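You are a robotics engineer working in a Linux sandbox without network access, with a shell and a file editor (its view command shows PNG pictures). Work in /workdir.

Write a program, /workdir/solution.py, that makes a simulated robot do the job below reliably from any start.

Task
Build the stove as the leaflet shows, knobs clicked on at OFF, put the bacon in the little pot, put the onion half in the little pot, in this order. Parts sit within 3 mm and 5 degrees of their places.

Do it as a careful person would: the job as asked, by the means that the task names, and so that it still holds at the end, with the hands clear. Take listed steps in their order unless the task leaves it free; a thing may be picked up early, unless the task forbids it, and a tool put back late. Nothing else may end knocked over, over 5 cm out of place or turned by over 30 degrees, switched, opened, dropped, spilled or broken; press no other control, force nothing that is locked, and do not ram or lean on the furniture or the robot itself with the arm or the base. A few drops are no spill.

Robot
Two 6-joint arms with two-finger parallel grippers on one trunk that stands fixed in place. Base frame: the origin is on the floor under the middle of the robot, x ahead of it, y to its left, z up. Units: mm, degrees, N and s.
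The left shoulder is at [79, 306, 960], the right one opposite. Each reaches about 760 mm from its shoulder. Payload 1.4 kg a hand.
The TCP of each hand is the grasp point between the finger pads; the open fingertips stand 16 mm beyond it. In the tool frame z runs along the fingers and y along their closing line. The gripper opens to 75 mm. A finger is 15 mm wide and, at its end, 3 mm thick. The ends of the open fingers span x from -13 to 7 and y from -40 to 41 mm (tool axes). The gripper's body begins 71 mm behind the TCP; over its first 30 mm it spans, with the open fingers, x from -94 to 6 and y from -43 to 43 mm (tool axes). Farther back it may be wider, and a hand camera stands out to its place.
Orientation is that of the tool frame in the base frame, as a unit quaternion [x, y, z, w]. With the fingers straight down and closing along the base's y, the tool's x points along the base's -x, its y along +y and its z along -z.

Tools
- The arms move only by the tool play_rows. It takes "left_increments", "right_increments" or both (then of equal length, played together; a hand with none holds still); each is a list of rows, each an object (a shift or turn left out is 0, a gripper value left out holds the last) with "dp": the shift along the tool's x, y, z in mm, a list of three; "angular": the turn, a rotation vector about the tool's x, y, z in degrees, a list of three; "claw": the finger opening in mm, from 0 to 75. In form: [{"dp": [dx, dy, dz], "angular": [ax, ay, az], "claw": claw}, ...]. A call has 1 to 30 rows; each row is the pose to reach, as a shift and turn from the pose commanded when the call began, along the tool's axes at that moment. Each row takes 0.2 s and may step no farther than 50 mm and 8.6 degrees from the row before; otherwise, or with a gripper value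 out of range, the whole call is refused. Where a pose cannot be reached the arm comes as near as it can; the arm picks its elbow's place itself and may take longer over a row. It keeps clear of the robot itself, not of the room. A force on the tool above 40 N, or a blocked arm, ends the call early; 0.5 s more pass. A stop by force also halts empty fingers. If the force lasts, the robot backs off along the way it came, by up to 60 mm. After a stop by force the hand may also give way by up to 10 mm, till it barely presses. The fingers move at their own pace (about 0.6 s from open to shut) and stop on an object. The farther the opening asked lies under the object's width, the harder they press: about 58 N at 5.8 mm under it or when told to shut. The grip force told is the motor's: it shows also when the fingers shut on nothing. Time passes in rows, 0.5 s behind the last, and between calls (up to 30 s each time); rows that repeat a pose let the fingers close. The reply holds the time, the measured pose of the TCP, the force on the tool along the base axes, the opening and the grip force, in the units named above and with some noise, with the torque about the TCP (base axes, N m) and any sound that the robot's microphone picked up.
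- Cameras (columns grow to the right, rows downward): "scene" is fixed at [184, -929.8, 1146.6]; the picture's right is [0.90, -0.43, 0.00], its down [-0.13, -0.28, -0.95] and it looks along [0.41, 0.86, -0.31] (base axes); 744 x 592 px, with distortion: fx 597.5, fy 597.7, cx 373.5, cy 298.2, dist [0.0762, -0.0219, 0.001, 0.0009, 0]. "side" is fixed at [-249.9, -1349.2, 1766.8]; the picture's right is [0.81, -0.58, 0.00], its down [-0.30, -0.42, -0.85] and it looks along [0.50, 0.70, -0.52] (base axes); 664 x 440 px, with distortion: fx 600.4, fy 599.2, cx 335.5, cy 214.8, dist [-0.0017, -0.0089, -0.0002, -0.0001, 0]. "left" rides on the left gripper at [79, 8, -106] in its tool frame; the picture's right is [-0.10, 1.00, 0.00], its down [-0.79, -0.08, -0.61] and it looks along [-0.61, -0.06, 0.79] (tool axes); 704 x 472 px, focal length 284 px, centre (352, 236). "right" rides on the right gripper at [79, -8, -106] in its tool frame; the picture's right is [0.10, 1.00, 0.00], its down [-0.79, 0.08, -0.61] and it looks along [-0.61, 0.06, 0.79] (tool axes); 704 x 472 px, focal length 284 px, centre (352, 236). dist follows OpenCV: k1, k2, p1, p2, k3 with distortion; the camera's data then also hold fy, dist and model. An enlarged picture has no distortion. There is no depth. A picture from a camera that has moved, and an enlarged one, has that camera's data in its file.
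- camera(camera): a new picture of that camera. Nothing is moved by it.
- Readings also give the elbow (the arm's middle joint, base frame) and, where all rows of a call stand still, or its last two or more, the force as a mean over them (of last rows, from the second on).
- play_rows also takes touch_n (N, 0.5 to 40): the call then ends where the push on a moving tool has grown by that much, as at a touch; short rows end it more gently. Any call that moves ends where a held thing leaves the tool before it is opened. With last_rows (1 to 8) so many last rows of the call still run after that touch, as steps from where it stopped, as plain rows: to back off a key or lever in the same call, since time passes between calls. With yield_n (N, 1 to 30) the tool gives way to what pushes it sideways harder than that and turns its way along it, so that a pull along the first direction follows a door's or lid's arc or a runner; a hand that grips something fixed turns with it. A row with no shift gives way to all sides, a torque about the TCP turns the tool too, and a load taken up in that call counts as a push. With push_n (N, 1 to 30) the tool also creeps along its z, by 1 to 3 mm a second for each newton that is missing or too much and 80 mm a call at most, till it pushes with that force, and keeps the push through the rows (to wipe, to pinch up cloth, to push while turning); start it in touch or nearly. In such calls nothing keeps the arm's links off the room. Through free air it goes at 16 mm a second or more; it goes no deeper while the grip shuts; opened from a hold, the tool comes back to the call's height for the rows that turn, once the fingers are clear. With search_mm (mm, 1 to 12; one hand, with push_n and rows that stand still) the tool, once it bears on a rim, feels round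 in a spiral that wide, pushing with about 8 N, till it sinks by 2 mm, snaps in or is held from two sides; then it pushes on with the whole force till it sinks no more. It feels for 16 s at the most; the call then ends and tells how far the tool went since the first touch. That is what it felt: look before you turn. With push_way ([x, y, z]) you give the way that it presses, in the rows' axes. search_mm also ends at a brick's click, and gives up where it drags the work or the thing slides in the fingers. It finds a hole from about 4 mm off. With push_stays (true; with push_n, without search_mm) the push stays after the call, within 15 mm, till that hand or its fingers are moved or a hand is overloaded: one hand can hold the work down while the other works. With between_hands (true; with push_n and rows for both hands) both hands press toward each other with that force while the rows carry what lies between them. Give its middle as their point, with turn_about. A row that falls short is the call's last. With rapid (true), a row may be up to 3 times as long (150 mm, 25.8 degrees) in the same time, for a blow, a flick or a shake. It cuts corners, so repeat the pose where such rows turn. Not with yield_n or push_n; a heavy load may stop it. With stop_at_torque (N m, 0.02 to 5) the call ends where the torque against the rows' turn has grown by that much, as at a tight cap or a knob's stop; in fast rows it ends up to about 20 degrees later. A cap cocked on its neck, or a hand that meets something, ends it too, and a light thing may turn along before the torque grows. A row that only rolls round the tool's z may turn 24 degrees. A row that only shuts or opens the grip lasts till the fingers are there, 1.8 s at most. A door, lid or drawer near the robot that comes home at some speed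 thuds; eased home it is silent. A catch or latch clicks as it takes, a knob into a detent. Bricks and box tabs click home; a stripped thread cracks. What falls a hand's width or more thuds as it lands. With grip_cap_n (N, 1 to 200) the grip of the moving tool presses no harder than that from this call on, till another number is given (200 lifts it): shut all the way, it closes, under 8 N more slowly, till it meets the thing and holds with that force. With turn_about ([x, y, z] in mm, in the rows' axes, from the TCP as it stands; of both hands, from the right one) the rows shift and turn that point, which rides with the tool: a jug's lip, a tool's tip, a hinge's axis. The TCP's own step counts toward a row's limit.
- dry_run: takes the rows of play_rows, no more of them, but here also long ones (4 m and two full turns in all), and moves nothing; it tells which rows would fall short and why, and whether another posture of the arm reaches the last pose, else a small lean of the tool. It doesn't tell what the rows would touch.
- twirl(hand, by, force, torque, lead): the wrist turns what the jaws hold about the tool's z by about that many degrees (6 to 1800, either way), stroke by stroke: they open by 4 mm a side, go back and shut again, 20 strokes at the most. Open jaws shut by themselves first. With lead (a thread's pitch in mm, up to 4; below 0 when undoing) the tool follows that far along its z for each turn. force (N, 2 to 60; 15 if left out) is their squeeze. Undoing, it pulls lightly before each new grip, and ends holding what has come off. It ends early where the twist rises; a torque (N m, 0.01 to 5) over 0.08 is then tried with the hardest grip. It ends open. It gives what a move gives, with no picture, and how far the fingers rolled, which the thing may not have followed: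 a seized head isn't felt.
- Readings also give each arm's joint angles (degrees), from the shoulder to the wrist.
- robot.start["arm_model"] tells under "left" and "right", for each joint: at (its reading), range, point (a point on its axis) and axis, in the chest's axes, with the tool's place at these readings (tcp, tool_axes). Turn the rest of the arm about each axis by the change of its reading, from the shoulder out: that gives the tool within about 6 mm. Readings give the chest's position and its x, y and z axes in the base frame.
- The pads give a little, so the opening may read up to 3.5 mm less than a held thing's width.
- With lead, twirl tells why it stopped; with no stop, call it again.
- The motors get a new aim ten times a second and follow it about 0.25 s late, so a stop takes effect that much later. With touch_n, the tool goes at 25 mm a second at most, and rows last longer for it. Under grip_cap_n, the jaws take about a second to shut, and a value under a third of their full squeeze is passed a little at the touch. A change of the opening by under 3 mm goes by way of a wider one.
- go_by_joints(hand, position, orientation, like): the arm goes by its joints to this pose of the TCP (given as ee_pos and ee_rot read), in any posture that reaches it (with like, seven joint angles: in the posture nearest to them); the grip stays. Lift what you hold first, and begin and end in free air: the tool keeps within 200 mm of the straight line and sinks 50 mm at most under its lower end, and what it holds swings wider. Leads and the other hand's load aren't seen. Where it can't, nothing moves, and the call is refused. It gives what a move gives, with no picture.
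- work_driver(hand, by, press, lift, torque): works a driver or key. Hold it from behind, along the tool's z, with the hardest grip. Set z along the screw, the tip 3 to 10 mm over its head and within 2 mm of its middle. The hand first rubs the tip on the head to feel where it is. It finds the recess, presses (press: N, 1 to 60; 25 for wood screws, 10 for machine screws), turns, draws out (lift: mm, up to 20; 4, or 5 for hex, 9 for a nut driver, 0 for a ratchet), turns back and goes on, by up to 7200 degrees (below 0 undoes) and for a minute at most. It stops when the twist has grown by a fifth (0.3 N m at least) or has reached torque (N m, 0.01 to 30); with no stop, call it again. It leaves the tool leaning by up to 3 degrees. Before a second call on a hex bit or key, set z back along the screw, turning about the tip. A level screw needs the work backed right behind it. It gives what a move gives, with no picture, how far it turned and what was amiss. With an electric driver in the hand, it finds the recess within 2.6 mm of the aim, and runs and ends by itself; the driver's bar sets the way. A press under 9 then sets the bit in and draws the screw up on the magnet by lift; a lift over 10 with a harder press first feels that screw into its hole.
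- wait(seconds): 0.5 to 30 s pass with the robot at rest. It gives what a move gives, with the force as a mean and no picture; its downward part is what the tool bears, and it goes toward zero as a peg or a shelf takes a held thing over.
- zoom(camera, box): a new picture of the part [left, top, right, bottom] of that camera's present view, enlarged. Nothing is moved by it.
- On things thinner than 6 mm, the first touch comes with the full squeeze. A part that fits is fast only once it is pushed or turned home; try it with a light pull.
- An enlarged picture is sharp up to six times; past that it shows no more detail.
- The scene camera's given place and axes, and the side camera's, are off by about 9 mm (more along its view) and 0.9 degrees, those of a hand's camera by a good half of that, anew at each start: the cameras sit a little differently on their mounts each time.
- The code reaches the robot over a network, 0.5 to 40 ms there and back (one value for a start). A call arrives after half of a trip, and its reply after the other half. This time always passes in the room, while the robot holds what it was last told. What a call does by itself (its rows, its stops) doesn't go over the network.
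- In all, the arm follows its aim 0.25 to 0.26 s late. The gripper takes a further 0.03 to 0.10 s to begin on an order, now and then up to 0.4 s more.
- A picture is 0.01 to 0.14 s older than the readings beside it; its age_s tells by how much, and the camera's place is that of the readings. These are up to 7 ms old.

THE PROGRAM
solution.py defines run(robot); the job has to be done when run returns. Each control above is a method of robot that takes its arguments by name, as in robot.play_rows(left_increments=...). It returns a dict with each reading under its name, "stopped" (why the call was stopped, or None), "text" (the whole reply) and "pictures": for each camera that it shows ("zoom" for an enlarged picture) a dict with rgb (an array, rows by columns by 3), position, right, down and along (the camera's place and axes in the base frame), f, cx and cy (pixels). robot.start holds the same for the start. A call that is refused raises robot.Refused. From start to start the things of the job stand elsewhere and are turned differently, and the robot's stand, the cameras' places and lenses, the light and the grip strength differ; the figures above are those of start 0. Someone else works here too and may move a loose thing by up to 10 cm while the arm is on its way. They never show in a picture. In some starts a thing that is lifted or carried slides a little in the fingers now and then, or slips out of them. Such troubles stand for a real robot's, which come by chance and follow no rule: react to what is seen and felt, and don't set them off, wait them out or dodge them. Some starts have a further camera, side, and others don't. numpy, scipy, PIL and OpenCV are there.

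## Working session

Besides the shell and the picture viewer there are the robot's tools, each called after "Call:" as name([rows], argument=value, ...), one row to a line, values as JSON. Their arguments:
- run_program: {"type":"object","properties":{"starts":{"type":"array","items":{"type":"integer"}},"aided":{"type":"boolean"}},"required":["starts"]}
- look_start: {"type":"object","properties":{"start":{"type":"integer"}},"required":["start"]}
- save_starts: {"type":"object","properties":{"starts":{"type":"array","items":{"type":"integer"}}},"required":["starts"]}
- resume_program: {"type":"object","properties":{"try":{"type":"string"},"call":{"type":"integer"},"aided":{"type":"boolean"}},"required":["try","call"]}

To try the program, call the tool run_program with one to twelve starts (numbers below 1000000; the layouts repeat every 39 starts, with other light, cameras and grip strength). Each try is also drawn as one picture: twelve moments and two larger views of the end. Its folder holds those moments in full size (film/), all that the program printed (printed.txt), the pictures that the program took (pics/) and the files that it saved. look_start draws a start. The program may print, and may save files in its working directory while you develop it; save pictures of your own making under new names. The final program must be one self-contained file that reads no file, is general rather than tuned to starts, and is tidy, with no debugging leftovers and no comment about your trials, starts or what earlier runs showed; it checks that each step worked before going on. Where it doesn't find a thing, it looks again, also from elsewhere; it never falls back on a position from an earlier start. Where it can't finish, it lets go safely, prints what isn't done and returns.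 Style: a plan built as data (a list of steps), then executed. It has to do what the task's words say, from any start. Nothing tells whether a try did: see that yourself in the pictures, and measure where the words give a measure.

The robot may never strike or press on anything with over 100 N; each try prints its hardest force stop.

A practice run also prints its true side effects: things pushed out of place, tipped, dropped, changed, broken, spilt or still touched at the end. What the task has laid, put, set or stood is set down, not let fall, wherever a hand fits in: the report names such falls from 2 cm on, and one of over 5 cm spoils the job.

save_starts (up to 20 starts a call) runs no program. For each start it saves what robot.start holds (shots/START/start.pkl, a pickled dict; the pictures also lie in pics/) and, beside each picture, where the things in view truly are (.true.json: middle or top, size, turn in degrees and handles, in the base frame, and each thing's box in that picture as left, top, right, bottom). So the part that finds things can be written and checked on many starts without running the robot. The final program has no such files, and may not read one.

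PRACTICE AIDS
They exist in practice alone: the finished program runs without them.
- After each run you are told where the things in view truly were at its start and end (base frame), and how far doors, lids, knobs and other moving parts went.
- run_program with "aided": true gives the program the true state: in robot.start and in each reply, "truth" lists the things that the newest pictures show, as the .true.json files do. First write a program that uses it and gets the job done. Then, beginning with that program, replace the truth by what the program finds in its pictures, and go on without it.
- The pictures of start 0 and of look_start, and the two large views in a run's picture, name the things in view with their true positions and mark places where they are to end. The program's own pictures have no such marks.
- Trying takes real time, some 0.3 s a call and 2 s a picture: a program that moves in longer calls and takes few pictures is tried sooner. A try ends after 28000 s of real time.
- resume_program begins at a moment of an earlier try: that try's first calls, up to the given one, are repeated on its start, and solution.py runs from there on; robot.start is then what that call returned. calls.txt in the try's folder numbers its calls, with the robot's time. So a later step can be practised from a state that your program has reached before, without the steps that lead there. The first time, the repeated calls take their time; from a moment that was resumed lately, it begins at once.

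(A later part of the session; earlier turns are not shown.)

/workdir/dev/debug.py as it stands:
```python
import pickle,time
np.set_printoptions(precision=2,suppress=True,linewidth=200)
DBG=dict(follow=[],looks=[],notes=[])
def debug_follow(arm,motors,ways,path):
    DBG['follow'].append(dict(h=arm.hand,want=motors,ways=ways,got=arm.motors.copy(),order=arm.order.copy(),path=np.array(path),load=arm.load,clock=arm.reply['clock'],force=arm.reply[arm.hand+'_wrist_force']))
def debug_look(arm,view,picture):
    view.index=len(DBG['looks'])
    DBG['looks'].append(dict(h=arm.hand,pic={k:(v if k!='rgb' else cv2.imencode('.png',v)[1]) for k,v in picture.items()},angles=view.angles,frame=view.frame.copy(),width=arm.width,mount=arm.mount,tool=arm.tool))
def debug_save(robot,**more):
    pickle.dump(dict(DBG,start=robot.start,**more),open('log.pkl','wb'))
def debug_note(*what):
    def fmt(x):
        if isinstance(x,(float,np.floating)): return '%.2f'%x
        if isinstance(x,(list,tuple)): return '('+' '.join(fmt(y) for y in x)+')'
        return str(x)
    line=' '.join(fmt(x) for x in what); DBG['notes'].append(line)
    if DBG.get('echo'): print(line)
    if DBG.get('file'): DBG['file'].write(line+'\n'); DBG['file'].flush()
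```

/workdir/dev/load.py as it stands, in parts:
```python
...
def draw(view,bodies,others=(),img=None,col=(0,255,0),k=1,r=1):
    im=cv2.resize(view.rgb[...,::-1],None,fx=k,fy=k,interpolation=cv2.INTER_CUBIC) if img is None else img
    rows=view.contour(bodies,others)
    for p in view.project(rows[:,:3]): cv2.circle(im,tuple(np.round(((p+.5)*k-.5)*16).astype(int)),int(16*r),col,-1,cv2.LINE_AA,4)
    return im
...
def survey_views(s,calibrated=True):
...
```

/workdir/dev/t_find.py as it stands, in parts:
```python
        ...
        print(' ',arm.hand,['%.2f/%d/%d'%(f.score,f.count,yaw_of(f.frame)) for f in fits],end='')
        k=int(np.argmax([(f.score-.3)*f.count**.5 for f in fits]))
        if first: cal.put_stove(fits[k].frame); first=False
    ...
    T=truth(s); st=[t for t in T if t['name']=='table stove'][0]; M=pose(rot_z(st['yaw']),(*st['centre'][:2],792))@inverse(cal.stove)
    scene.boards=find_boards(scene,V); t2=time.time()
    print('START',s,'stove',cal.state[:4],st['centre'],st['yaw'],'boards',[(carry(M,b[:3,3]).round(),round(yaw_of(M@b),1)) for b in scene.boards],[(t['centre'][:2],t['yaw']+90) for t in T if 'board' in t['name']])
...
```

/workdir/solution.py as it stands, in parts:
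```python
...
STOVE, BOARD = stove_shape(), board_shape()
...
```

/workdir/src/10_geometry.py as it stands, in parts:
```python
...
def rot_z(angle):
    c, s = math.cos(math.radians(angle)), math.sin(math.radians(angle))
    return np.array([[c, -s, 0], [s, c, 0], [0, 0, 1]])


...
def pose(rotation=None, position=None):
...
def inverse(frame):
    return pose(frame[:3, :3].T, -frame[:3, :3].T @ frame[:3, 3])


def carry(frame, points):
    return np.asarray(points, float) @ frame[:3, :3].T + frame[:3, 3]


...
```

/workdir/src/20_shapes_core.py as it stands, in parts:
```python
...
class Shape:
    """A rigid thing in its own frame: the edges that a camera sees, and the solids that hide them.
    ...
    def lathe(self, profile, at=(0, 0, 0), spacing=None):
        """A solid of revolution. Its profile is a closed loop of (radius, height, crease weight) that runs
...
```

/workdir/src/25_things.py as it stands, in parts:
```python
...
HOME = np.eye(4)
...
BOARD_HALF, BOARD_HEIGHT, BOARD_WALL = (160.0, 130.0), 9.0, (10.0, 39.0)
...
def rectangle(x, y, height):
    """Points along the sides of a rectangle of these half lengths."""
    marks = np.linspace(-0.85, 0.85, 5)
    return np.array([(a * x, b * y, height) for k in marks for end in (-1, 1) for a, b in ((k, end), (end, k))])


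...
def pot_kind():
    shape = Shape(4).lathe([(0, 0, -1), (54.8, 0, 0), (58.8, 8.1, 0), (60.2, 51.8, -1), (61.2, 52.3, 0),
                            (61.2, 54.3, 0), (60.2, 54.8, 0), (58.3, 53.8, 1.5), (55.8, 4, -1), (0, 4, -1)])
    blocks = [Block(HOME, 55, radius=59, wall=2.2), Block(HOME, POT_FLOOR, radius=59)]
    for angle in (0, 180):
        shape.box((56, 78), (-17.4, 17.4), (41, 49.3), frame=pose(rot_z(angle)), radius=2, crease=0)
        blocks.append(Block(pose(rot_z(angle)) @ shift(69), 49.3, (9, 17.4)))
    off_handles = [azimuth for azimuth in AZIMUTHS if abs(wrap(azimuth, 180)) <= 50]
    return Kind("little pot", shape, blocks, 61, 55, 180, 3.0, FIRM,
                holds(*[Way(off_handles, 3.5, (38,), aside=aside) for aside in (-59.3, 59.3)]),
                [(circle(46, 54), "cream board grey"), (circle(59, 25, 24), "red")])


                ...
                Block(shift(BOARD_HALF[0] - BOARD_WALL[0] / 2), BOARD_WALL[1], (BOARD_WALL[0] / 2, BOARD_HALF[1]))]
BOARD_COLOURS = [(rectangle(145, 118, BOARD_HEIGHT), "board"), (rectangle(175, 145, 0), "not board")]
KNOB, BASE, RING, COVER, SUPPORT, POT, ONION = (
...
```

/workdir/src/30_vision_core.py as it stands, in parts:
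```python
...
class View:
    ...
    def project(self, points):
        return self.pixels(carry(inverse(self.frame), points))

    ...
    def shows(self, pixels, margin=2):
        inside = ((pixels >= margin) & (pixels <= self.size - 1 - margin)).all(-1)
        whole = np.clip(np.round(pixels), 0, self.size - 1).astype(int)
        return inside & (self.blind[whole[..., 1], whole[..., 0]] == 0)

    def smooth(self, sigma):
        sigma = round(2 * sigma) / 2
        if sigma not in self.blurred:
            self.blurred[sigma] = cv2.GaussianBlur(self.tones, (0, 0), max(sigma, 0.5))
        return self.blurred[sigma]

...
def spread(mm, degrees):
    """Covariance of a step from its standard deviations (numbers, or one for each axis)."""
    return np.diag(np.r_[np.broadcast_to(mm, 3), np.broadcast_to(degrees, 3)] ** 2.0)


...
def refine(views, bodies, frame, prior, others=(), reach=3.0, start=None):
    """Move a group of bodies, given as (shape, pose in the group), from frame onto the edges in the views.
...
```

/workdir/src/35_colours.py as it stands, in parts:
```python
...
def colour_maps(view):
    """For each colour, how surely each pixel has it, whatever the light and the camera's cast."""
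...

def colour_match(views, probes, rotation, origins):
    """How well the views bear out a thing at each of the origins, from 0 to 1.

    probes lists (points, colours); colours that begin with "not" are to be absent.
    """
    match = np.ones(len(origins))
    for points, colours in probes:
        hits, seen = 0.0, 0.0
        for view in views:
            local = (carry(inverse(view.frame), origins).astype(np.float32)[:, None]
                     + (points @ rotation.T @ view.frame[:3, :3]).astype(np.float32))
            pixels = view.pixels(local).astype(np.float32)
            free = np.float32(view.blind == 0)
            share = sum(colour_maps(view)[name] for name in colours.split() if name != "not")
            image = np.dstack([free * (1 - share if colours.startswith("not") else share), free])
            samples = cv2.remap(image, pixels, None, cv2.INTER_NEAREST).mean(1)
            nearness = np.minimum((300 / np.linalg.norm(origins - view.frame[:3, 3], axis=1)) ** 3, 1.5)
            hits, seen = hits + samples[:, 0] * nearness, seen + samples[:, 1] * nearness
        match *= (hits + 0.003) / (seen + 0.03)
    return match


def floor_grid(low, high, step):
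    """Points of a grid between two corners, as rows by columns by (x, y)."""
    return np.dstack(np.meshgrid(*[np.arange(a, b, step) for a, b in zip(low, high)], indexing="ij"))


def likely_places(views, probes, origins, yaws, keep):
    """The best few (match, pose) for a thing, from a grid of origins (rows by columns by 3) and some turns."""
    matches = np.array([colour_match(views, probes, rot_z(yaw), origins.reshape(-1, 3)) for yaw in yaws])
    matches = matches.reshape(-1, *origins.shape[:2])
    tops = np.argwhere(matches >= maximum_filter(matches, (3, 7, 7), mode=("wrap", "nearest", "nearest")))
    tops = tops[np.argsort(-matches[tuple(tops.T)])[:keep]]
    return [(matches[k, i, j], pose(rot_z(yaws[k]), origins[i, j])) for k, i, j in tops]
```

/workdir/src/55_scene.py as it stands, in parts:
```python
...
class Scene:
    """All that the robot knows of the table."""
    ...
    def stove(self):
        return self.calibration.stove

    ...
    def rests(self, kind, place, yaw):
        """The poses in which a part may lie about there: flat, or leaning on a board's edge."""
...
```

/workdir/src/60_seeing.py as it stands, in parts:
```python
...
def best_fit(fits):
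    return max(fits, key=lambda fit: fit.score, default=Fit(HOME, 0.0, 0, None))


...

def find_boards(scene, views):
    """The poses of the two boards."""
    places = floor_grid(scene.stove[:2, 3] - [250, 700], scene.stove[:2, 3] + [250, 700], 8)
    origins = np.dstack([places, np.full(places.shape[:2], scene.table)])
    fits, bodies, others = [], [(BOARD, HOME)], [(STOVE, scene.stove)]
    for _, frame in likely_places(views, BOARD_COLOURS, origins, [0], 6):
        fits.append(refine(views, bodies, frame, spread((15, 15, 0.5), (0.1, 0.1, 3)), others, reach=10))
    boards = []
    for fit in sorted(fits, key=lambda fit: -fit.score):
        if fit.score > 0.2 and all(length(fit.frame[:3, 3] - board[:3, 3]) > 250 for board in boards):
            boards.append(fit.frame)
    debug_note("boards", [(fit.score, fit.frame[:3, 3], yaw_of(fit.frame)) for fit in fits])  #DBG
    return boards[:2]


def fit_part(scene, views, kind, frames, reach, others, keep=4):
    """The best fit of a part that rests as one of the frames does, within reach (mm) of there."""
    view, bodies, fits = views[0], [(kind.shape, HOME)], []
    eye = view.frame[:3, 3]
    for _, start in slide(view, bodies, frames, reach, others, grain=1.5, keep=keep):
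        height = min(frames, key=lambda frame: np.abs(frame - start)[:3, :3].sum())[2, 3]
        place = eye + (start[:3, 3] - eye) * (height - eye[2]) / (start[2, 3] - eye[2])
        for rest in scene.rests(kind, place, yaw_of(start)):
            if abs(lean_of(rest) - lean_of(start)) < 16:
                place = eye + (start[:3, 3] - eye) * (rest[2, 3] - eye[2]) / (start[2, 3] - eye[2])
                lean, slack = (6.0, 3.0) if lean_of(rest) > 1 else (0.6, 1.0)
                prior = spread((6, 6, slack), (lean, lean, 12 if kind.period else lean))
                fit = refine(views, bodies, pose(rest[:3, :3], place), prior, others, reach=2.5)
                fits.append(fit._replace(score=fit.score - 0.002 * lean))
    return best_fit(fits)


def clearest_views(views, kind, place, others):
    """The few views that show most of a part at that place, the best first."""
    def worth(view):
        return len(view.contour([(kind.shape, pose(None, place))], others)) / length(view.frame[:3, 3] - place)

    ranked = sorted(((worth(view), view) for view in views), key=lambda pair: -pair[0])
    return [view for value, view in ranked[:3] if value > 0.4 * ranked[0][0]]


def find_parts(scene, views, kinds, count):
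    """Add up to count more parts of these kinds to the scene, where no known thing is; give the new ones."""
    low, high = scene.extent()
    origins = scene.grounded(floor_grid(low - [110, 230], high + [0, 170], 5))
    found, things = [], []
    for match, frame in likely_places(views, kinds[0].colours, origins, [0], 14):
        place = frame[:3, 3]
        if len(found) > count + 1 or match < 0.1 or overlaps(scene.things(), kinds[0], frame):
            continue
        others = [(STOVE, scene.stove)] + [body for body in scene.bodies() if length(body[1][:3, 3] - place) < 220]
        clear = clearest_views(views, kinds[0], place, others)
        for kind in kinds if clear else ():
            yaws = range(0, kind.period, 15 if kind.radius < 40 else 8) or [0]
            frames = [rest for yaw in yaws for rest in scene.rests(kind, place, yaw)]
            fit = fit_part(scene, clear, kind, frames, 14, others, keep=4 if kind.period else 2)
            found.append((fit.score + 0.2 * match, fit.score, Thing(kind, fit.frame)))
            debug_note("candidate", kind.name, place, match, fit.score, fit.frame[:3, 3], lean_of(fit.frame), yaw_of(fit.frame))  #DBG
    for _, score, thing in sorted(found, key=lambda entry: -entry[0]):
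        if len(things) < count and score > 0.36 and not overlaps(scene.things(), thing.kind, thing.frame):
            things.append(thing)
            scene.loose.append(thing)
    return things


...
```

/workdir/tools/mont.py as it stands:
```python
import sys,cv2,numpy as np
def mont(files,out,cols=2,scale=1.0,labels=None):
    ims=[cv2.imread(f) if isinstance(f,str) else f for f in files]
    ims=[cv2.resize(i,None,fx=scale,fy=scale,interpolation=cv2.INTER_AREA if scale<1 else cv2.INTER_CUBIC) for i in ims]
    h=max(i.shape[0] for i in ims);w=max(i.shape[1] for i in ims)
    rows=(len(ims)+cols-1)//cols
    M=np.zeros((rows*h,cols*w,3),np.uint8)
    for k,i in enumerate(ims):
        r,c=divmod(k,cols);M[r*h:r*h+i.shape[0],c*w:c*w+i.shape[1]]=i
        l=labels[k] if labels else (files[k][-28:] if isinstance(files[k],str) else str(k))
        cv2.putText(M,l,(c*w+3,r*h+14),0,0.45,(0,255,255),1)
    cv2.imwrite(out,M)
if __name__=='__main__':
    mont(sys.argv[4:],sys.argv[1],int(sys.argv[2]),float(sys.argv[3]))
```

```bash
cd /workdir && export OMP_NUM_THREADS=1 OPENBLAS_NUM_THREADS=1; (python dev/t_find.py 1 2 3 4 > /tmp/a.txt 2>&1 &) ; python dev/t_find.py 5 6 7 8 9 > /tmp/b.txt 2>&1; cat /tmp/a.txt /tmp/b.txt | sed 's/array//g'
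```

```text
  left ['0.59/302/0', '0.67/717/-92', '0.67/207/-7', '0.61/581/-92', '0.67/503/-92'] 0.71 0.62 0.61 0.67 0.69 0.64
  right ['0.23/363/-19', '0.78/557/-88', '0.75/632/-88', '0.36/596/-160', '0.42/675/-86'] 0.00 0.74 0.65 0.68 0.77 0.76
START 1 stove [548.67 126.46 791.   -89.93] [535.0, 125.0, 775.0] -90.0 boards [(([500., 440., 741.]), 0.0), (([ 533., -190.,  738.]), 0.3)] [([500.0, 440.0], 0.0)]
    alloy bas 1/0 L18/13 | alloy bas 1/2 L1/0 | bacon 1/-1 L1/0 y2 | black cov 0/1 L1/0 | black cov 2/-1 L1/0 | brass rin 1/2 L2/0 | brass rin 2/-2 L2/0 | little po 1/2 L0/0 y1 | onion hal 1/1 L20/20 | pan suppo 2/3 L1/0 y-0 | pan suppo 1/1 L1/0 y-0 | knob 1/-1 L0/0 y4 | knob 1/0 L1/0 y1 | 8 2 10 s
  left ['0.26/324/-5', '0.72/532/92', '0.75/665/91', '0.74/573/91', '0.20/479/-16'] 0.68 0.73 0.74 0.81 0.70 0.73
  right ['0.08/754/-177', '0.19/457/178', '0.26/643/-175', '0.77/437/95', '0.74/666/95'] 0.00 0.84 0.78 0.77 0.71 0.80
START 2 stove [397.54 181.65 800.73  94.34] [418.0, 173.0, 775.0] 93.0 boards [(([ 401., -140.,  740.]), 0.0), (([359., 490., 739.]), 0.0)] [([400.0, 490.0], 0.0)]
    alloy bas 1/-0 L1/0 | alloy bas 1/1 L1/0 | bacon 1/-1 L1/0 y2 | black cov 1/-1 L29/27 | black cov 1/0 L1/0 | brass rin 1/1 L2/0 | brass rin 2/2 L1/0 | little po 1/2 L0/0 y65 | onion hal 1/-2 L0/0 | pan suppo 0/0 L1/0 y-1 | pan suppo 4/5 L0/0 y0 | knob 1/-1 L33/32 y0 | knob 0/1 L1/0 y-2 | 8 2 11 s
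  left ['0.76/652/-93', '0.78/753/-93', '0.79/605/-93', '0.72/620/-93', '0.39/258/166'] 0.76 0.79 0.72 0.69 0.79 0.78
  right ['0.08/565/-30', '0.07/524/175', '0.15/261/114', '0.32/232/134', '0.68/673/-82'] 0.00 0.86 0.77 0.73 0.65 0.68
START 3 stove [522.13 279.37 793.25 -88.56] [520.0, 276.0, 775.0] -89.0 boards [(([497., 597., 740.]), 0.7), (([498., -40., 740.]), -0.3)] [([500.0, -40.0], 0.0)]
    alloy bas 1/-1 L11/10 | alloy bas 1/1 L1/0 | bacon 3/1 L25/20 y0 | black cov 1/-1 L1/0 | black cov 2/1 L2/0 | brass rin 2/2 L10/12 | brass rin 3/3 L1/0 | little po 3/2 L0/0 y-1 | onion hal 2/-0 L0/0 | pan suppo 3/-1 L1/0 y0 | pan suppo 2/1 L1/0 y-0 | knob 2/-1 L20/24 y-3 | knob 1/0 L0/0 y-4 | 8 2 11 s
  left ['0.68/633/-90', '0.74/739/-90', '0.71/444/-90', '0.63/694/-90', '0.68/254/157'] 0.68 0.70 0.63 0.76 0.74 0.70
  right ['0.05/709/-23', '0.07/775/130', '0.05/670/-35', '0.14/770/92', '0.63/546/-91'] 0.00 0.63 0.62 0.60 0.63 0.62
START 4 stove [583.48 222.93 794.93 -90.27] [585.0, 225.0, 775.0] -90.0 boards [(([543., 562., 739.]), 0.3), (([550., -90., 740.]), -0.0)] [([550.0, -90.0], 0.0)]
    alloy bas 1/-1 L1/0 | alloy bas 1/-1 L2/0 | bacon 1/-2 L0/0 y0 | black cov 1/1 L1/0 | black cov 0/1 L2/0 | brass rin 1/-0 L13/15 | brass rin 0/-1 L2/0 | little po 0/3 L0/0 y45 | onion hal 1/1 L0/0 | pan suppo 1/1 L1/0 y-0 | pan suppo 3/-1 L1/0 y1 | knob 2/1 L0/0 y-3 | knob 0/2 L1/0 y-2 | 9 2 10 s
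  left ['0.76/651/-88', '0.78/749/-88', '0.78/593/-88', '0.73/635/-88', '0.23/351/172'] 0.76 0.77 0.73 0.71 0.80 0.77
  right ['0.17/656/-2', '0.08/683/-18', '0.05/693/116', '0.19/305/-24', '0.69/653/-94'] 0.00 0.80 0.76 0.76 0.65 0.70
START 5 stove [533.28 275.07 795.07 -89.78] [535.0, 275.0, 775.0] -90.0 boards [(([501., 590., 739.]), -0.0), (([504., -52., 740.]), -0.7)] [([504.0, -53.0], -1.0)]
    alloy bas 0/1 L0/0 | alloy bas 1/-0 L1/0 | bacon 1/-3 L1/90 y0 | black cov 1/-1 L1/0 | black cov 2/1 L1/0 | brass rin 0/1 L2/0 | brass rin 1/0 L1/0 | little po 1/1 L1/0 y-0 | onion hal 2/-2 L0/0 | pan suppo 0/2 L6/7 y-0 | pan suppo 4/-2 L1/0 y0 | knob 1/-0 L0/0 y-0 | knob 1/-1 L0/0 y-1 | 8 2 10 s
  left ['0.17/557/19', '0.77/709/-88', '0.76/334/-87', '0.78/502/-87', '0.79/434/-88'] 0.78 0.75 0.78 0.79 0.79 0.77
  right ['0.10/372/-93', '0.73/683/-90', '0.08/441/98', '0.31/634/-52', '0.71/634/-89'] 0.00 0.73 0.68 0.71 0.72 0.70
START 6 stove [581.47 121.25 794.62 -90.59] [585.0, 125.0, 775.0] -90.0 boards [(([550., 440., 739.]), -0.0), (([ 550., -191.,  740.]), 0.0)] [([550.0, -190.0], 0.0)]
    alloy bas 0/-0 L1/0 | alloy bas 0/-1 L1/0 | bacon 1/-1 L20/14 y-0 | black cov 0/1 L5/6 | black cov 3/-2 L1/0 | brass rin 1/1 L0/0 | brass rin 0/1 L2/0 | little po 2/-0 L1/0 y-1 | onion hal 1/-1 L0/0 | pan suppo 1/1 L5/6 y1 | pan suppo 3/-3 L5/7 y1 | knob 1/0 L0/0 y-0 | knob 1/1 L0/0 y-2 | 8 2 12 s
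  left ['0.59/306/4', '0.74/715/-90', '0.72/389/-89', '0.68/641/-89', '0.46/403/157'] 0.70 0.71 0.68 0.65 0.73 0.75
  right ['0.19/402/82', '0.54/647/89', '0.73/636/-90', '0.60/547/-90', '0.69/701/-90'] 0.00 0.73 0.60 0.69 0.74 0.73
START 7 stove [530.39 126.92 794.65 -89.75] [535.0, 125.0, 775.0] -90.0 boards [(([ 501., -190.,  739.]), 0.1)] [([500.0, 440.0], 0.0)]
    alloy bas 1/-0 L0/0 | alloy bas 1/-2 L1/0 | bacon 1/2 L1/0 y0 | black cov 1/2 L2/0 | black cov 1/-0 L1/0 | brass rin 0/1 L2/0 | brass rin 2/-1 L2/0 | little po 1/0 L0/0 y0 | onion hal 1/-2 L0/0 | pan support MISSING | pan support MISSING | knob 1/1 L21/21 y-2 | knob 1/-1 L0/0 y1 | 8 2 9 s
  left ['0.61/355/175', '0.71/665/175', '0.72/468/175', '0.67/681/175', '0.40/452/159'] 0.61 0.72 0.67 0.67 0.72 0.73
  right ['0.14/512/58', '0.45/489/-6', '0.72/627/173', '0.18/586/178', '0.65/604/174'] 0.00 0.71 0.70 0.65 0.67 0.71
START 8 stove [492.23 174.06 795.87 175.26] [500.0, 169.0, 775.0] 174.0 boards [(([503., 440., 740.]), -0.6), (([ 498., -190.,  739.]), -0.5)] [([500.0, 440.0], 0.0)]
    alloy bas 2/0 L1/0 | alloy bas 2/0 L1/0 | bacon 3/-0 L2/0 y-1 | black cov 4/0 L1/0 | black cov 2/-0 L1/0 | brass rin 2/1 L1/0 | brass rin 1/2 L2/0 | little po 2/1 L1/0 y-0 | onion hal 3/-1 L0/0 | pan suppo 4/1 L5/6 y-0 | pan suppo 3/1 L1/0 y-0 | knob 3/1 L1/0 y-0 | knob 2/-0 L0/0 y-0 | 8 2 10 s
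  left ['0.66/286/4', '0.70/715/-90', '0.73/495/-91', '0.73/709/-90', '0.39/581/-147'] 0.77 0.69 0.72 0.78 0.74 0.68
  right ['0.18/416/63', '0.36/697/-162', '0.79/664/-93', '0.37/509/-101', '0.71/714/-93'] 0.00 0.81 0.70 0.71 0.72 0.77
START 9 stove [479.46 122.62 796.05 -89.87] [485.0, 125.0, 775.0] -90.0 boards [(([ 472., -200.,  739.]), 0.8), (([450., 440., 740.]), -0.0)] [([471.0, -199.0], 1.0)]
    alloy bas 1/1 L0/0 | alloy bas 0/1 L1/0 | bacon 1/1 L0/0 y-0 | black cov 1/2 L1/0 | black cov 2/-1 L1/0 | brass rin 0/0 L0/0 | brass rin 1/1 L2/0 | little po 2/1 L0/0 y0 | onion hal 1/-1 L0/0 | pan suppo 0/1 L5/6 y1 | pan suppo 1/1 L1/0 y0 | knob 1/1 L1/0 y-1 | knob 1/-0 L0/0 y1 | 8 1 10 s
```

```bash
cd /workdir && export OMP_NUM_THREADS=1 OPENBLAS_NUM_THREADS=1; cat > dev/t_board.py <<'E'
exec(open('/workdir/dev/load.py').read())
DBG['echo']=True
ims=[]
for s in [int(a) for a in sys.argv[1:] if a.isdigit()]:
    cal,arms,V=survey_views(s); scene=Scene(cal)
    B=find_boards(scene,V)
    places = floor_grid((150,-500),(850,850),3); o=np.dstack([places,np.full(places.shape[:2],scene.table)]).reshape(-1,3)
    m=colour_match(V,[(np.array([[0,0,9.]]),'board')],np.eye(3),o).reshape(places.shape[:2])
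    m2=colour_match(V,BOARD_COLOURS,np.eye(3),o).reshape(places.shape[:2])
    ims+=[cv2.cvtColor((x[::-1,::-1]*255).astype(np.uint8),cv2.COLOR_GRAY2BGR) for x in (m,m2/m2.max())]
    ims.append(cv2.resize(draw(V[2],[(BOARD,b) for b in B],[(STOVE,cal.stove)])[:330],(498,233)))
mont(ims,'view/a.png',3,1.2)
E
python dev/t_board.py 2 7 4 3
```

```text
boards ((0.31 [327.31 498.84 747.24] 1.57) (0.17 [ 299.8  -347.32  748.26] 1.77) (0.14 [ 430.34 -343.9   747.05] 1.65) (0.25 [ 254.74 -133.75  747.5 ] 1.74) (0.16 [ 161.86 -135.43  747.87] 1.21) (0.50 [ 388.77 -129.68  747.69] 1.67))Traceback (most recent call last):
  File "/workdir/dev/t_board.py", line 8, in <module>
    m=colour_match(V,[(np.array([[0,0,9.]]),'board')],np.eye(3),o).reshape(places.shape[:2])
      ~~~~~~~~~~~~^^^^^^^^^^^^^^^^^^^^^^^^^^^^^^^^^^^^^^^^^^^^^^^^
  File "/workdir/src/35_colours.py", line 51, in colour_match
    samples = cv2.remap(image, pixels, None, cv2.INTER_NEAREST).mean(1)
              ~~~~~~~~~^^^^^^^^^^^^^^^^^^^^^^^^^^^^^^^^^^^^^^^^
cv2.error: OpenCV(4.12.0) /io/opencv/modules/imgproc/src/imgwarp.cpp:1713: error: (-215:Assertion failed) dst.cols < SHRT_MAX && dst.rows < SHRT_MAX && src.cols < SHRT_MAX && src.rows < SHRT_MAX in function 'remap'
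```

```bash
cd /workdir && export OMP_NUM_THREADS=1 OPENBLAS_NUM_THREADS=1; python - <<'E'
s=open('/workdir/src/35_colours.py').read()
a=s.index('def colour_match'); b=s.index('def floor_grid')
s=s[:a]+'''def colour_match(views, probes, origins, yaws):
    """How well the views bear out a thing, from 0 to 1, by yaw and by the rows and columns of its origins.

    probes lists (points, colours); colours that begin with "not" are to be absent.
    """
    match = np.ones((len(yaws), *origins.shape[:2]))
    for points, colours in probes:
        sums = np.zeros((*match.shape, 2))
        for view in views:
            free = np.float32(view.blind == 0)
            share = sum(colour_maps(view)[name] for name in colours.split() if name != "not")
            image = np.dstack([free * (1 - share if colours.startswith("not") else share), free])
            local = carry(inverse(view.frame), origins).astype(np.float32)[:, :, None]
            nearness = np.minimum((300 / np.linalg.norm(local, axis=3)) ** 3, 1.5)
            for total, yaw in zip(sums, yaws):
                pixels = view.pixels(local + np.float32(points @ rot_z(yaw).T @ view.frame[:3, :3]))
                samples = cv2.remap(image, np.float32(pixels).reshape(len(origins), -1, 2), None, cv2.INTER_NEAREST)
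                total += samples.reshape(pixels.shape).mean(2) * nearness
        match *= (sums[..., 0] + 0.003) / (sums[..., 1] + 0.03)
    return match


'''+s[b:]
s=s.replace('''    matches = np.array([colour_match(views, probes, rot_z(yaw), origins.reshape(-1, 3)) for yaw in yaws])
    matches = matches.reshape(-1, *origins.shape[:2])
''','''    matches = colour_match(views, probes, origins, yaws)
''')
open('/workdir/src/35_colours.py','w').write(s)
s=open('/workdir/dev/t_board.py').read()
s=s.replace(".reshape(-1,3)","").replace("np.eye(3),o).reshape(places.shape[:2])","o,[0])[0]")
open('/workdir/dev/t_board.py','w').write(s)
E
python dev/t_board.py 2 7 4 3
```

```text
boards ((0.31 [327.31 498.84 747.24] 1.57) (0.17 [ 299.8  -347.32  748.26] 1.77) (0.14 [ 430.34 -343.9   747.05] 1.65) (0.25 [ 254.74 -133.75  747.5 ] 1.74) (0.16 [ 161.86 -135.43  747.87] 1.21) (0.50 [ 388.77 -129.68  747.69] 1.67))
boards ((0.44 [ 498.3  -187.83  741.47] 0.54) (0.35 [ 451.02 -188.23  741.3 ] 0.45) (0.10 [301.37 513.13 742.08] 0.82) (0.16 [484.22 522.57 742.14] 4.94) (0.21 [ 544.59 -187.42  741.18] 0.43) (0.27 [554.73 442.74 741.28] 0.40))
boards ((0.22 [588.1  -91.9  743.32] -0.29) (0.45 [547.58 -91.62 743.28] -0.27) (0.19 [393.6  -91.07 742.94] -0.05) (0.24 [587.51 560.23 742.32] 0.11) (0.47 [543.   559.98 742.37] 0.13) (0.32 [500.42 559.96 742.14] 0.13))
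boards ((0.44 [504.96 -39.31 740.96] 0.02) (0.35 [457.82 -39.31 740.82] -0.06) (0.22 [580.12 -39.16 740.95] 0.08) (0.23 [362.03 -39.47 740.95] 0.12) (0.49 [499.64 598.48 740.73] 1.00) (0.34 [510.08 598.79 740.57] 1.04))
```

View /workdir/view/a.png

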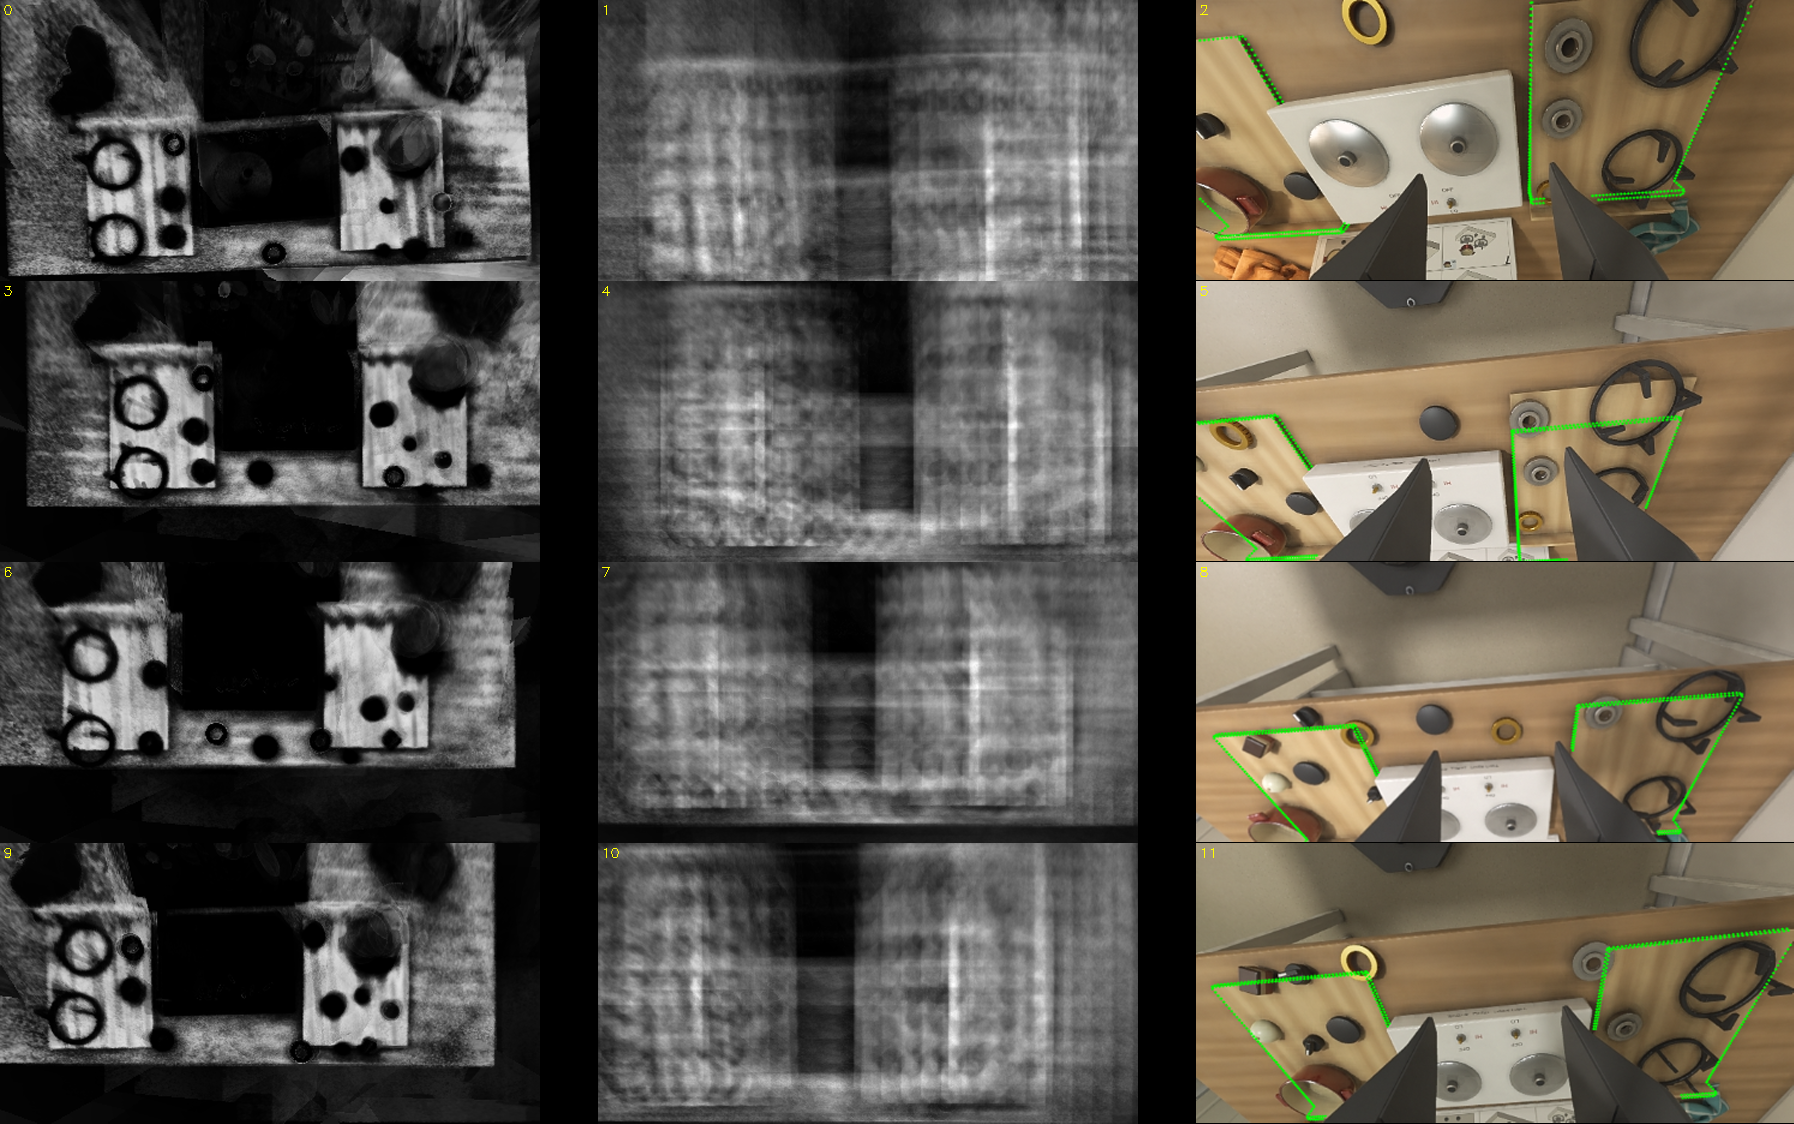

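```bash
cd /workdir && export OMP_NUM_THREADS=1 OPENBLAS_NUM_THREADS=1; python - <<'E'
s=open('/workdir/src/25_things.py').read()
s=s.replace('''BOARD_COLOURS = [(rectangle(145, 118, BOARD_HEIGHT), "board"), (rectangle(175, 145, 0), "not board")]''',
'''BOARD_COLOURS = [(np.array([(x, y, BOARD_HEIGHT) for x in xs for y in ys]), colours) for xs, ys, colours in (
    (range(-140, 140, 30), range(-120, 121, 30), "board"), ((-148,), range(-120, 121, 15), "not table"),
    ((-175,), range(-120, 121, 15), "not board"), (range(-150, 140, 20), (-142, 142), "not board"))]''')
s=s.replace('''    shape = Shape(4).lathe([(0, 0, -1), (54.8, 0, 0), (58.8, 8.1, 0), (60.2, 51.8, -1), (61.2, 52.3, 0),
                            (61.2, 54.3, 0), (60.2, 54.8, 0), (58.3, 53.8, 1.5), (55.8, 4, -1), (0, 4, -1)])''',
'''    shape = Shape(2).lathe([(0, 0, -1), (54.8, 0, 0), (58.8, 8.1, 0), (60.2, 51.8, -1), (61.2, 52.3, 0), (61.2, 54.3, 0),
                            (60.2, 54.8, 0), (58.3, 53.8, 1.5), (55.8, 4, -1), (0, 4, -1)], spacing=4)''')
open('/workdir/src/25_things.py','w').write(s)
s=open('/workdir/src/60_seeing.py').read()
a=s.index('def find_boards'); b=s.index('def fit_part')
s=s[:a]+'''def find_board(scene, views, side):
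    """The best fit of a board on that side of the stove."""
    middle = scene.stove[:2, 3] + [0, side * 390]
    places = floor_grid(middle - 200, middle + 200, 6)
    origins = np.dstack([places, np.full(places.shape[:2], scene.table)])
    prior, others = spread((15, 15, 0.5), (0.1, 0.1, 3)), [(STOVE, scene.stove)]
    return best_fit(refine(views, [(BOARD, HOME)], frame, prior, others, reach=8)
                    for _, frame in likely_places(views, BOARD_COLOURS, origins, (-6, 0, 6), 5))


'''+s[b:]
s=s.replace('''                fits.append(fit._replace(score=fit.score - 0.002 * lean))
    return best_fit(fits)
''','''                fits.append(fit._replace(score=fit.score - 0.002 * lean))
    return best_fit(fits)


def fit_any_turn(scene, views, kind, place, reach, others):
    """The best fit of a part near a place, however it is turned."""
    yaws = range(0, kind.period, 15 if kind.radius < 40 else 8) or [0]
    frames = [rest for yaw in yaws for rest in scene.rests(kind, place, yaw)]
    fit = fit_part(scene, views, kind, frames, reach, others, keep=4 if kind.period else 2)
    if kind.period and fit.score > 0.2:
        frames = [fit.frame @ pose(rot_z(yaw)) for yaw in yaws]
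        fit = best_fit([fit, fit_part(scene, views, kind, frames, 2, others)])
    return fit
''')
s=s.replace('''            yaws = range(0, kind.period, 15 if kind.radius < 40 else 8) or [0]
            frames = [rest for yaw in yaws for rest in scene.rests(kind, place, yaw)]
            fit = fit_part(scene, clear, kind, frames, 14, others, keep=4 if kind.period else 2)
''','''            fit = fit_any_turn(scene, clear, kind, place, 14, others)
''')
open('/workdir/src/60_seeing.py','w').write(s)
s=open('/workdir/dev/t_find.py').read()
s=s.replace("scene.boards=find_boards(scene,V)","bf=[find_board(scene,V,sd) for sd in (1,-1)]; scene.boards=[f.frame for f in bf]; print('  board scores',['%.2f'%f.score for f in bf])")
s=s.replace("(f.score-.3)*f.count**.5","(f.score-.3)*f.count")
open('/workdir/dev/t_find.py','w').write(s)
E
(python dev/t_find.py 0 1 2 3 4 > /tmp/a.txt 2>&1 &) ; python dev/t_find.py 5 6 7 8 9 > /tmp/b.txt 2>&1; sleep 5; cat /tmp/a.txt /tmp/b.txt | sed 's/array//g' | grep -v '^  left\|^  right' | sed 's/stove.*boards/boards/' | python -c "
import sys
for l in sys.stdin:
    if l.startswith('    '): l='   '+'|'.join(x for x in l.split('|') if any(k in x for k in('little','knob','bacon','BAD','MISS',' s')) and 'suppo' not in x or 'BAD' in x or 'MISS' in x)
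    print(l.rstrip())"
```

```text
  board scores ['0.50', '0.43']
START 0 boards [(([601., 390., 740.]), -0.1), (([ 600., -241.,  739.]), -0.1)] [([600.0, 390.0], 0.0)]
    bacon 0/-3 L20/14 y-0 | little po 3/1 L10/10 y-0 | knob 1/-1 L0/0 y4 | knob 1/-1 L1/0 y5 | 8 4 14 s
  board scores ['0.44', '0.47']
START 1 boards [(([500., 440., 741.]), 0.0), (([ 501., -190.,  739.]), 0.2)] [([500.0, 440.0], 0.0)]
    bacon 1/-0 L1/0 y2 | little po 1/2 L0/0 y1 | knob 1/-1 L0/0 y4 | knob 1/0 L1/0 y1 | 8 4 13 s
  board scores ['0.50', '0.49']
START 2 boards [(([400., 490., 740.]), 0.0), (([ 401., -140.,  740.]), -0.0)] [([400.0, 490.0], 0.0)]
    bacon 1/-1 L1/0 y2 | little po 0/2 L0/0 y-0 | knob 1/-1 L32/32 y0 | knob 0/1 L1/0 y-2 | 9 4 13 s
  board scores ['0.48', '0.48']
START 3 boards [(([497., 597., 740.]), 0.7), (([498., -40., 740.]), -0.3)] [([500.0, -40.0], 0.0)]
    bacon 3/1 L24/20 y0 | little po 3/2 L0/0 y-1 | knob 2/-1 L20/24 y-4 | knob 1/0 L1/0 y-1 | 8 4 14 s
  board scores ['0.46', '0.45']
START 4 boards [(([543., 562., 739.]), 0.4), (([550., -90., 740.]), -0.0)] [([550.0, -90.0], 0.0)]
    bacon 1/-2 L0/0 y-0 | little po 1/3 L0/0 y1 | knob 2/1 L0/0 y-3 | knob 0/2 L1/0 y-2 | 8 4 13 s
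  board scores ['0.54', '0.41']
START 5 boards [(([501., 590., 739.]), -0.0), (([504., -52., 740.]), -0.7)] [([504.0, -53.0], -1.0)]
    bacon 1/-3 L1/90 y0 | little po 1/1 L1/0 y-0 | knob 1/-0 L0/0 y1 | knob 1/-1 L0/0 y-1 | 9 4 13 s
  board scores ['0.58', '0.45']
START 6 boards [(([550., 440., 739.]), -0.0), (([ 550., -191.,  740.]), 0.0)] [([550.0, -190.0], 0.0)]
    bacon 1/-1 L20/14 y-0 | little po 2/-0 L1/0 y-1 | knob 1/0 L0/0 y-0 | knob 1/1 L0/0 y-2 | 9 4 16 s
  board scores ['0.53', '0.46']
START 7 boards [(([501., 440., 740.]), -0.0), (([ 501., -190.,  740.]), 0.1)] [([500.0, 440.0], 0.0)]
    bacon 1/2 L1/0 y0 | little po 1/0 L0/0 y0 | knob 1/1 L21/21 y-2 | knob 1/-1 L1/0 y-4 | 8 4 13 s
  board scores ['0.26', '0.51']
START 8 boards [(([454., 398., 740.]), -0.6), (([ 498., -190.,  739.]), -0.5)] [([500.0, 440.0], 0.0)]
    bacon 3/-0 L2/0 y-1 | little po 2/1 L1/0 y-1 | knob 3/1 L1/0 y1 | knob 2/-0 L0/0 y0 | 8 4 14 s
  board scores ['0.58', '0.32']
START 9 boards [(([450., 440., 740.]), -0.0), (([ 375., -201.,  739.]), 0.9)] [([471.0, -199.0], 1.0)]
    bacon 1/1 L0/0 y-0 | little po 1/1 L1/0 y-0 | knob 1/2 L1/0 y-0 | knob 1/-0 L0/0 y1 | 8 4 15 s
```

```bash
cd /workdir && export OMP_NUM_THREADS=1 OPENBLAS_NUM_THREADS=1; cat > dev/t_board.py <<'E'
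exec(open('/workdir/dev/load.py').read())
ims=[]
for s in [int(a) for a in sys.argv[1:] if a.isdigit()]:
    cal,arms,V=survey_views(s); scene=Scene(cal)
    places = floor_grid((150,-500),(850,850),3); o=np.dstack([places,np.full(places.shape[:2],scene.table)])
    m=colour_match(V,[(np.array([[0,0,9.]]),'board')],o,[0])[0]
    m2=cv2.resize(colour_match(V,BOARD_COLOURS,o[::2,::2],[0])[0],m.shape[::-1])
    acc=0;n=0
    for v in V:
        px=np.float32(v.project(o+[0,0,9])); ok=cv2.erode(np.uint8(v.shows(px)&(carry(inverse(v.frame),o)[...,2]>50)),np.ones((3,3)))
        t=cv2.remap(v.smooth(1),px,None,cv2.INTER_LINEAR)
        gx,gy=[(cv2.Sobel(t,cv2.CV_32F,*d,scale=.25)**2).sum(2) for d in((0,1),(1,0))]
        w=ok*np.minimum((300/np.linalg.norm(o-v.frame[:3,3],axis=2))**3,1.5)
        acc=acc+w*(gx-gy)/(gx+gy+.1**2); n=n+w
    ims+=[cv2.cvtColor((x[::-1,::-1]*255).astype(np.uint8),cv2.COLOR_GRAY2BGR) for x in (m,m2/m2.max(),.5+.5*acc/(n+.03))]
mont(ims,'view/a.png',3,1.2)
E
python dev/t_board.py 8 9 7
```

```text
(no output)
```

View /workdir/view/a.png

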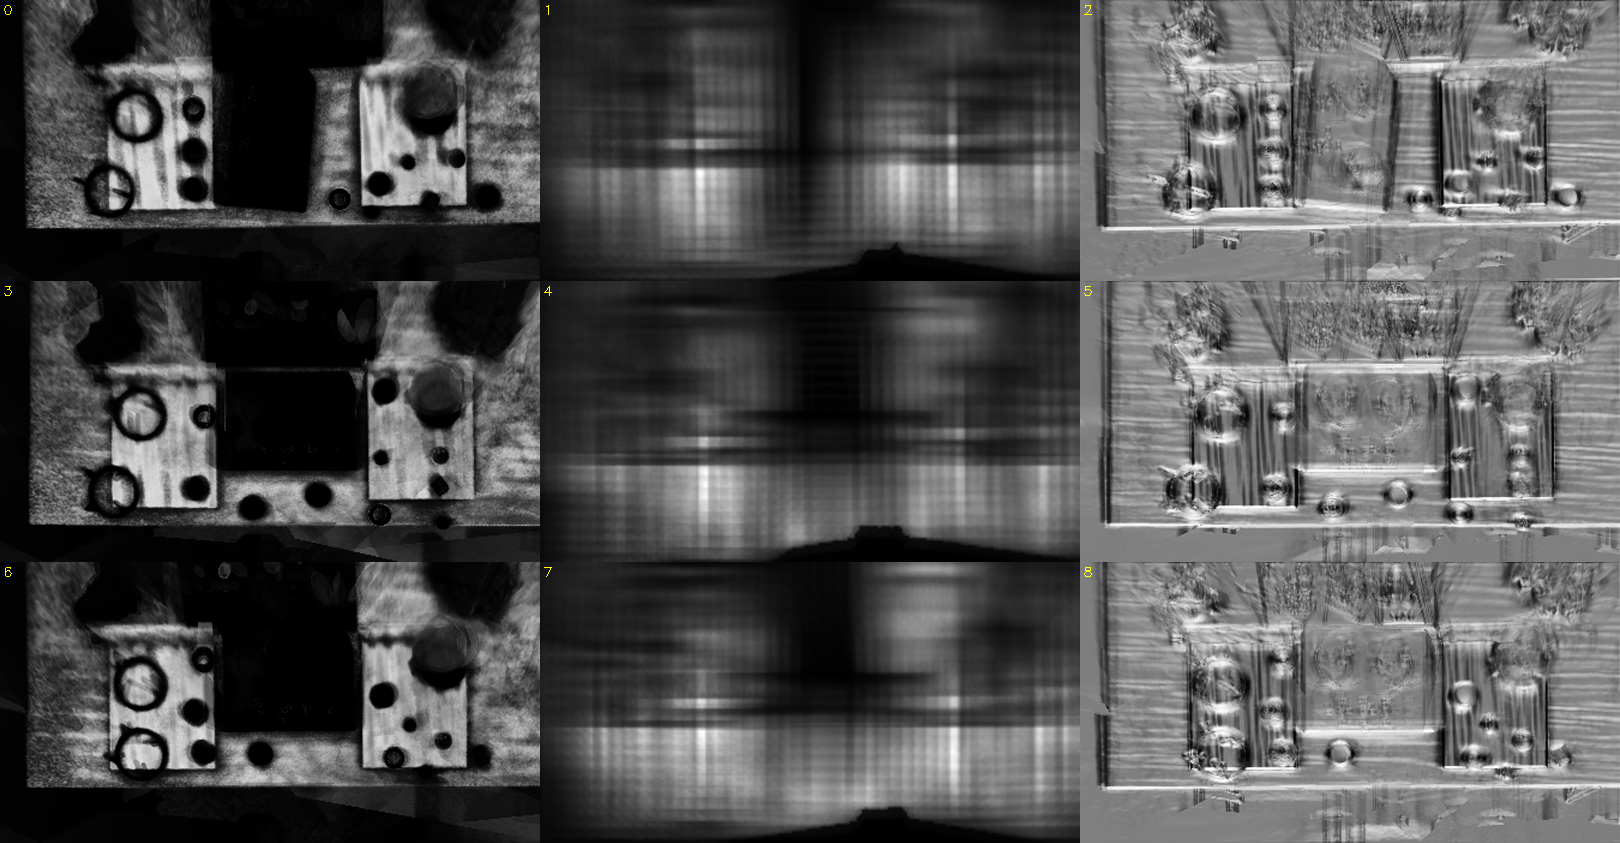

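```bash
cd /workdir && export OMP_NUM_THREADS=1 OPENBLAS_NUM_THREADS=1; python - <<'E'
s=open('/workdir/src/25_things.py').read()
s=s.replace('''((-148,), range(-120, 121, 15), "not table"),
    ((-175,), range(-120, 121, 15), "not board"),''','''((-150,), range(-120, 121, 15), "board"),
    ((-173,), range(-120, 121, 15), "table"),''')
open('/workdir/src/25_things.py','w').write(s)
s=open('/workdir/src/60_seeing.py').read()
s=s.replace("origins, (-6, 0, 6), 5))","origins, (-6, 0, 6), 8))")
open('/workdir/src/60_seeing.py','w').write(s)
E
cat > dev/t_board.py <<'E'
exec(open('/workdir/dev/load.py').read())
for s in range(10):
    cal,arms,V=survey_views(s); scene=Scene(cal)
    for side in (1,-1):
        middle = scene.stove[:2, 3] + [0, side * 390]
        places = floor_grid(middle - 200, middle + 200, 6)
        origins = np.dstack([places, np.full(places.shape[:2], scene.table)])
        c=likely_places(V, BOARD_COLOURS, origins, (-6, 0, 6), 4)
        print(s,side,[('%.3f'%m,(f[:2,3]-scene.stove[:2,3]).round().tolist()) for m,f in c])
E
python dev/t_board.py
```

```text
0 1 [('0.155', [-32.0, 316.0]), ('0.079', [-38.0, 370.0]), ('0.075', [70.0, 322.0]), ('0.070', [-32.0, 190.0])]
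0 -1 [('0.136', [-32.0, -314.0]), ('0.088', [-74.0, -530.0]), ('0.082', [-74.0, -314.0]), ('0.082', [-74.0, -260.0])]
1 1 [('0.103', [-26.0, 316.0]), ('0.077', [-32.0, 376.0]), ('0.066', [28.0, 316.0]), ('0.065', [28.0, 286.0])]
1 -1 [('0.137', [-38.0, -314.0]), ('0.076', [-32.0, -536.0]), ('0.066', [34.0, -290.0]), ('0.065', [16.0, -320.0])]
2 1 [('0.086', [-32.0, 316.0]), ('0.076', [-32.0, 286.0]), ('0.069', [76.0, 316.0]), ('0.066', [94.0, 370.0])]
2 -1 [('0.106', [52.0, -530.0]), ('0.088', [-2.0, -314.0]), ('0.085', [106.0, -524.0]), ('0.083', [142.0, -530.0])]
3 1 [('0.171', [-32.0, 322.0]), ('0.118', [-32.0, 376.0]), ('0.066', [-38.0, 466.0]), ('0.057', [-32.0, 196.0])]
3 -1 [('0.097', [-20.0, -320.0]), ('0.091', [88.0, -536.0]), ('0.089', [-8.0, -536.0]), ('0.081', [-8.0, -488.0])]
4 1 [('0.108', [-44.0, 328.0]), ('0.077', [-38.0, 406.0]), ('0.073', [16.0, 298.0]), ('0.069', [10.0, 340.0])]
4 -1 [('0.172', [-32.0, -314.0]), ('0.098', [-32.0, -530.0]), ('0.079', [-32.0, -254.0]), ('0.076', [16.0, -542.0])]
5 1 [('0.153', [-32.0, 310.0]), ('0.058', [28.0, 262.0]), ('0.057', [76.0, 316.0]), ('0.055', [28.0, 292.0])]
5 -1 [('0.176', [-26.0, -326.0]), ('0.113', [-32.0, -266.0]), ('0.088', [-32.0, -206.0]), ('0.084', [-32.0, -530.0])]
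6 1 [('0.173', [-38.0, 310.0]), ('0.149', [-32.0, 280.0]), ('0.078', [28.0, 310.0]), ('0.068', [28.0, 280.0])]
6 -1 [('0.155', [-32.0, -314.0]), ('0.083', [-32.0, -530.0]), ('0.070', [-26.0, -470.0]), ('0.069', [10.0, -530.0])]
7 1 [('0.111', [-38.0, 310.0]), ('0.096', [-32.0, 280.0]), ('0.089', [-32.0, 352.0]), ('0.063', [58.0, 310.0])]
7 -1 [('0.116', [-32.0, -314.0]), ('0.073', [40.0, -524.0]), ('0.073', [-20.0, -530.0]), ('0.070', [-62.0, -530.0])]
8 1 [('0.177', [-8.0, 268.0]), ('0.129', [-8.0, 328.0]), ('0.076', [88.0, 274.0]), ('0.066', [-14.0, 418.0])]
8 -1 [('0.115', [4.0, -356.0]), ('0.085', [94.0, -248.0]), ('0.079', [70.0, -572.0]), ('0.077', [-2.0, -230.0])]
9 1 [('0.181', [-32.0, 310.0]), ('0.160', [-32.0, 280.0]), ('0.076', [70.0, 322.0]), ('0.073', [52.0, 286.0])]
9 -1 [('0.133', [-8.0, -320.0]), ('0.120', [-2.0, -530.0]), ('0.113', [-14.0, -290.0]), ('0.105', [-8.0, -248.0])]
```

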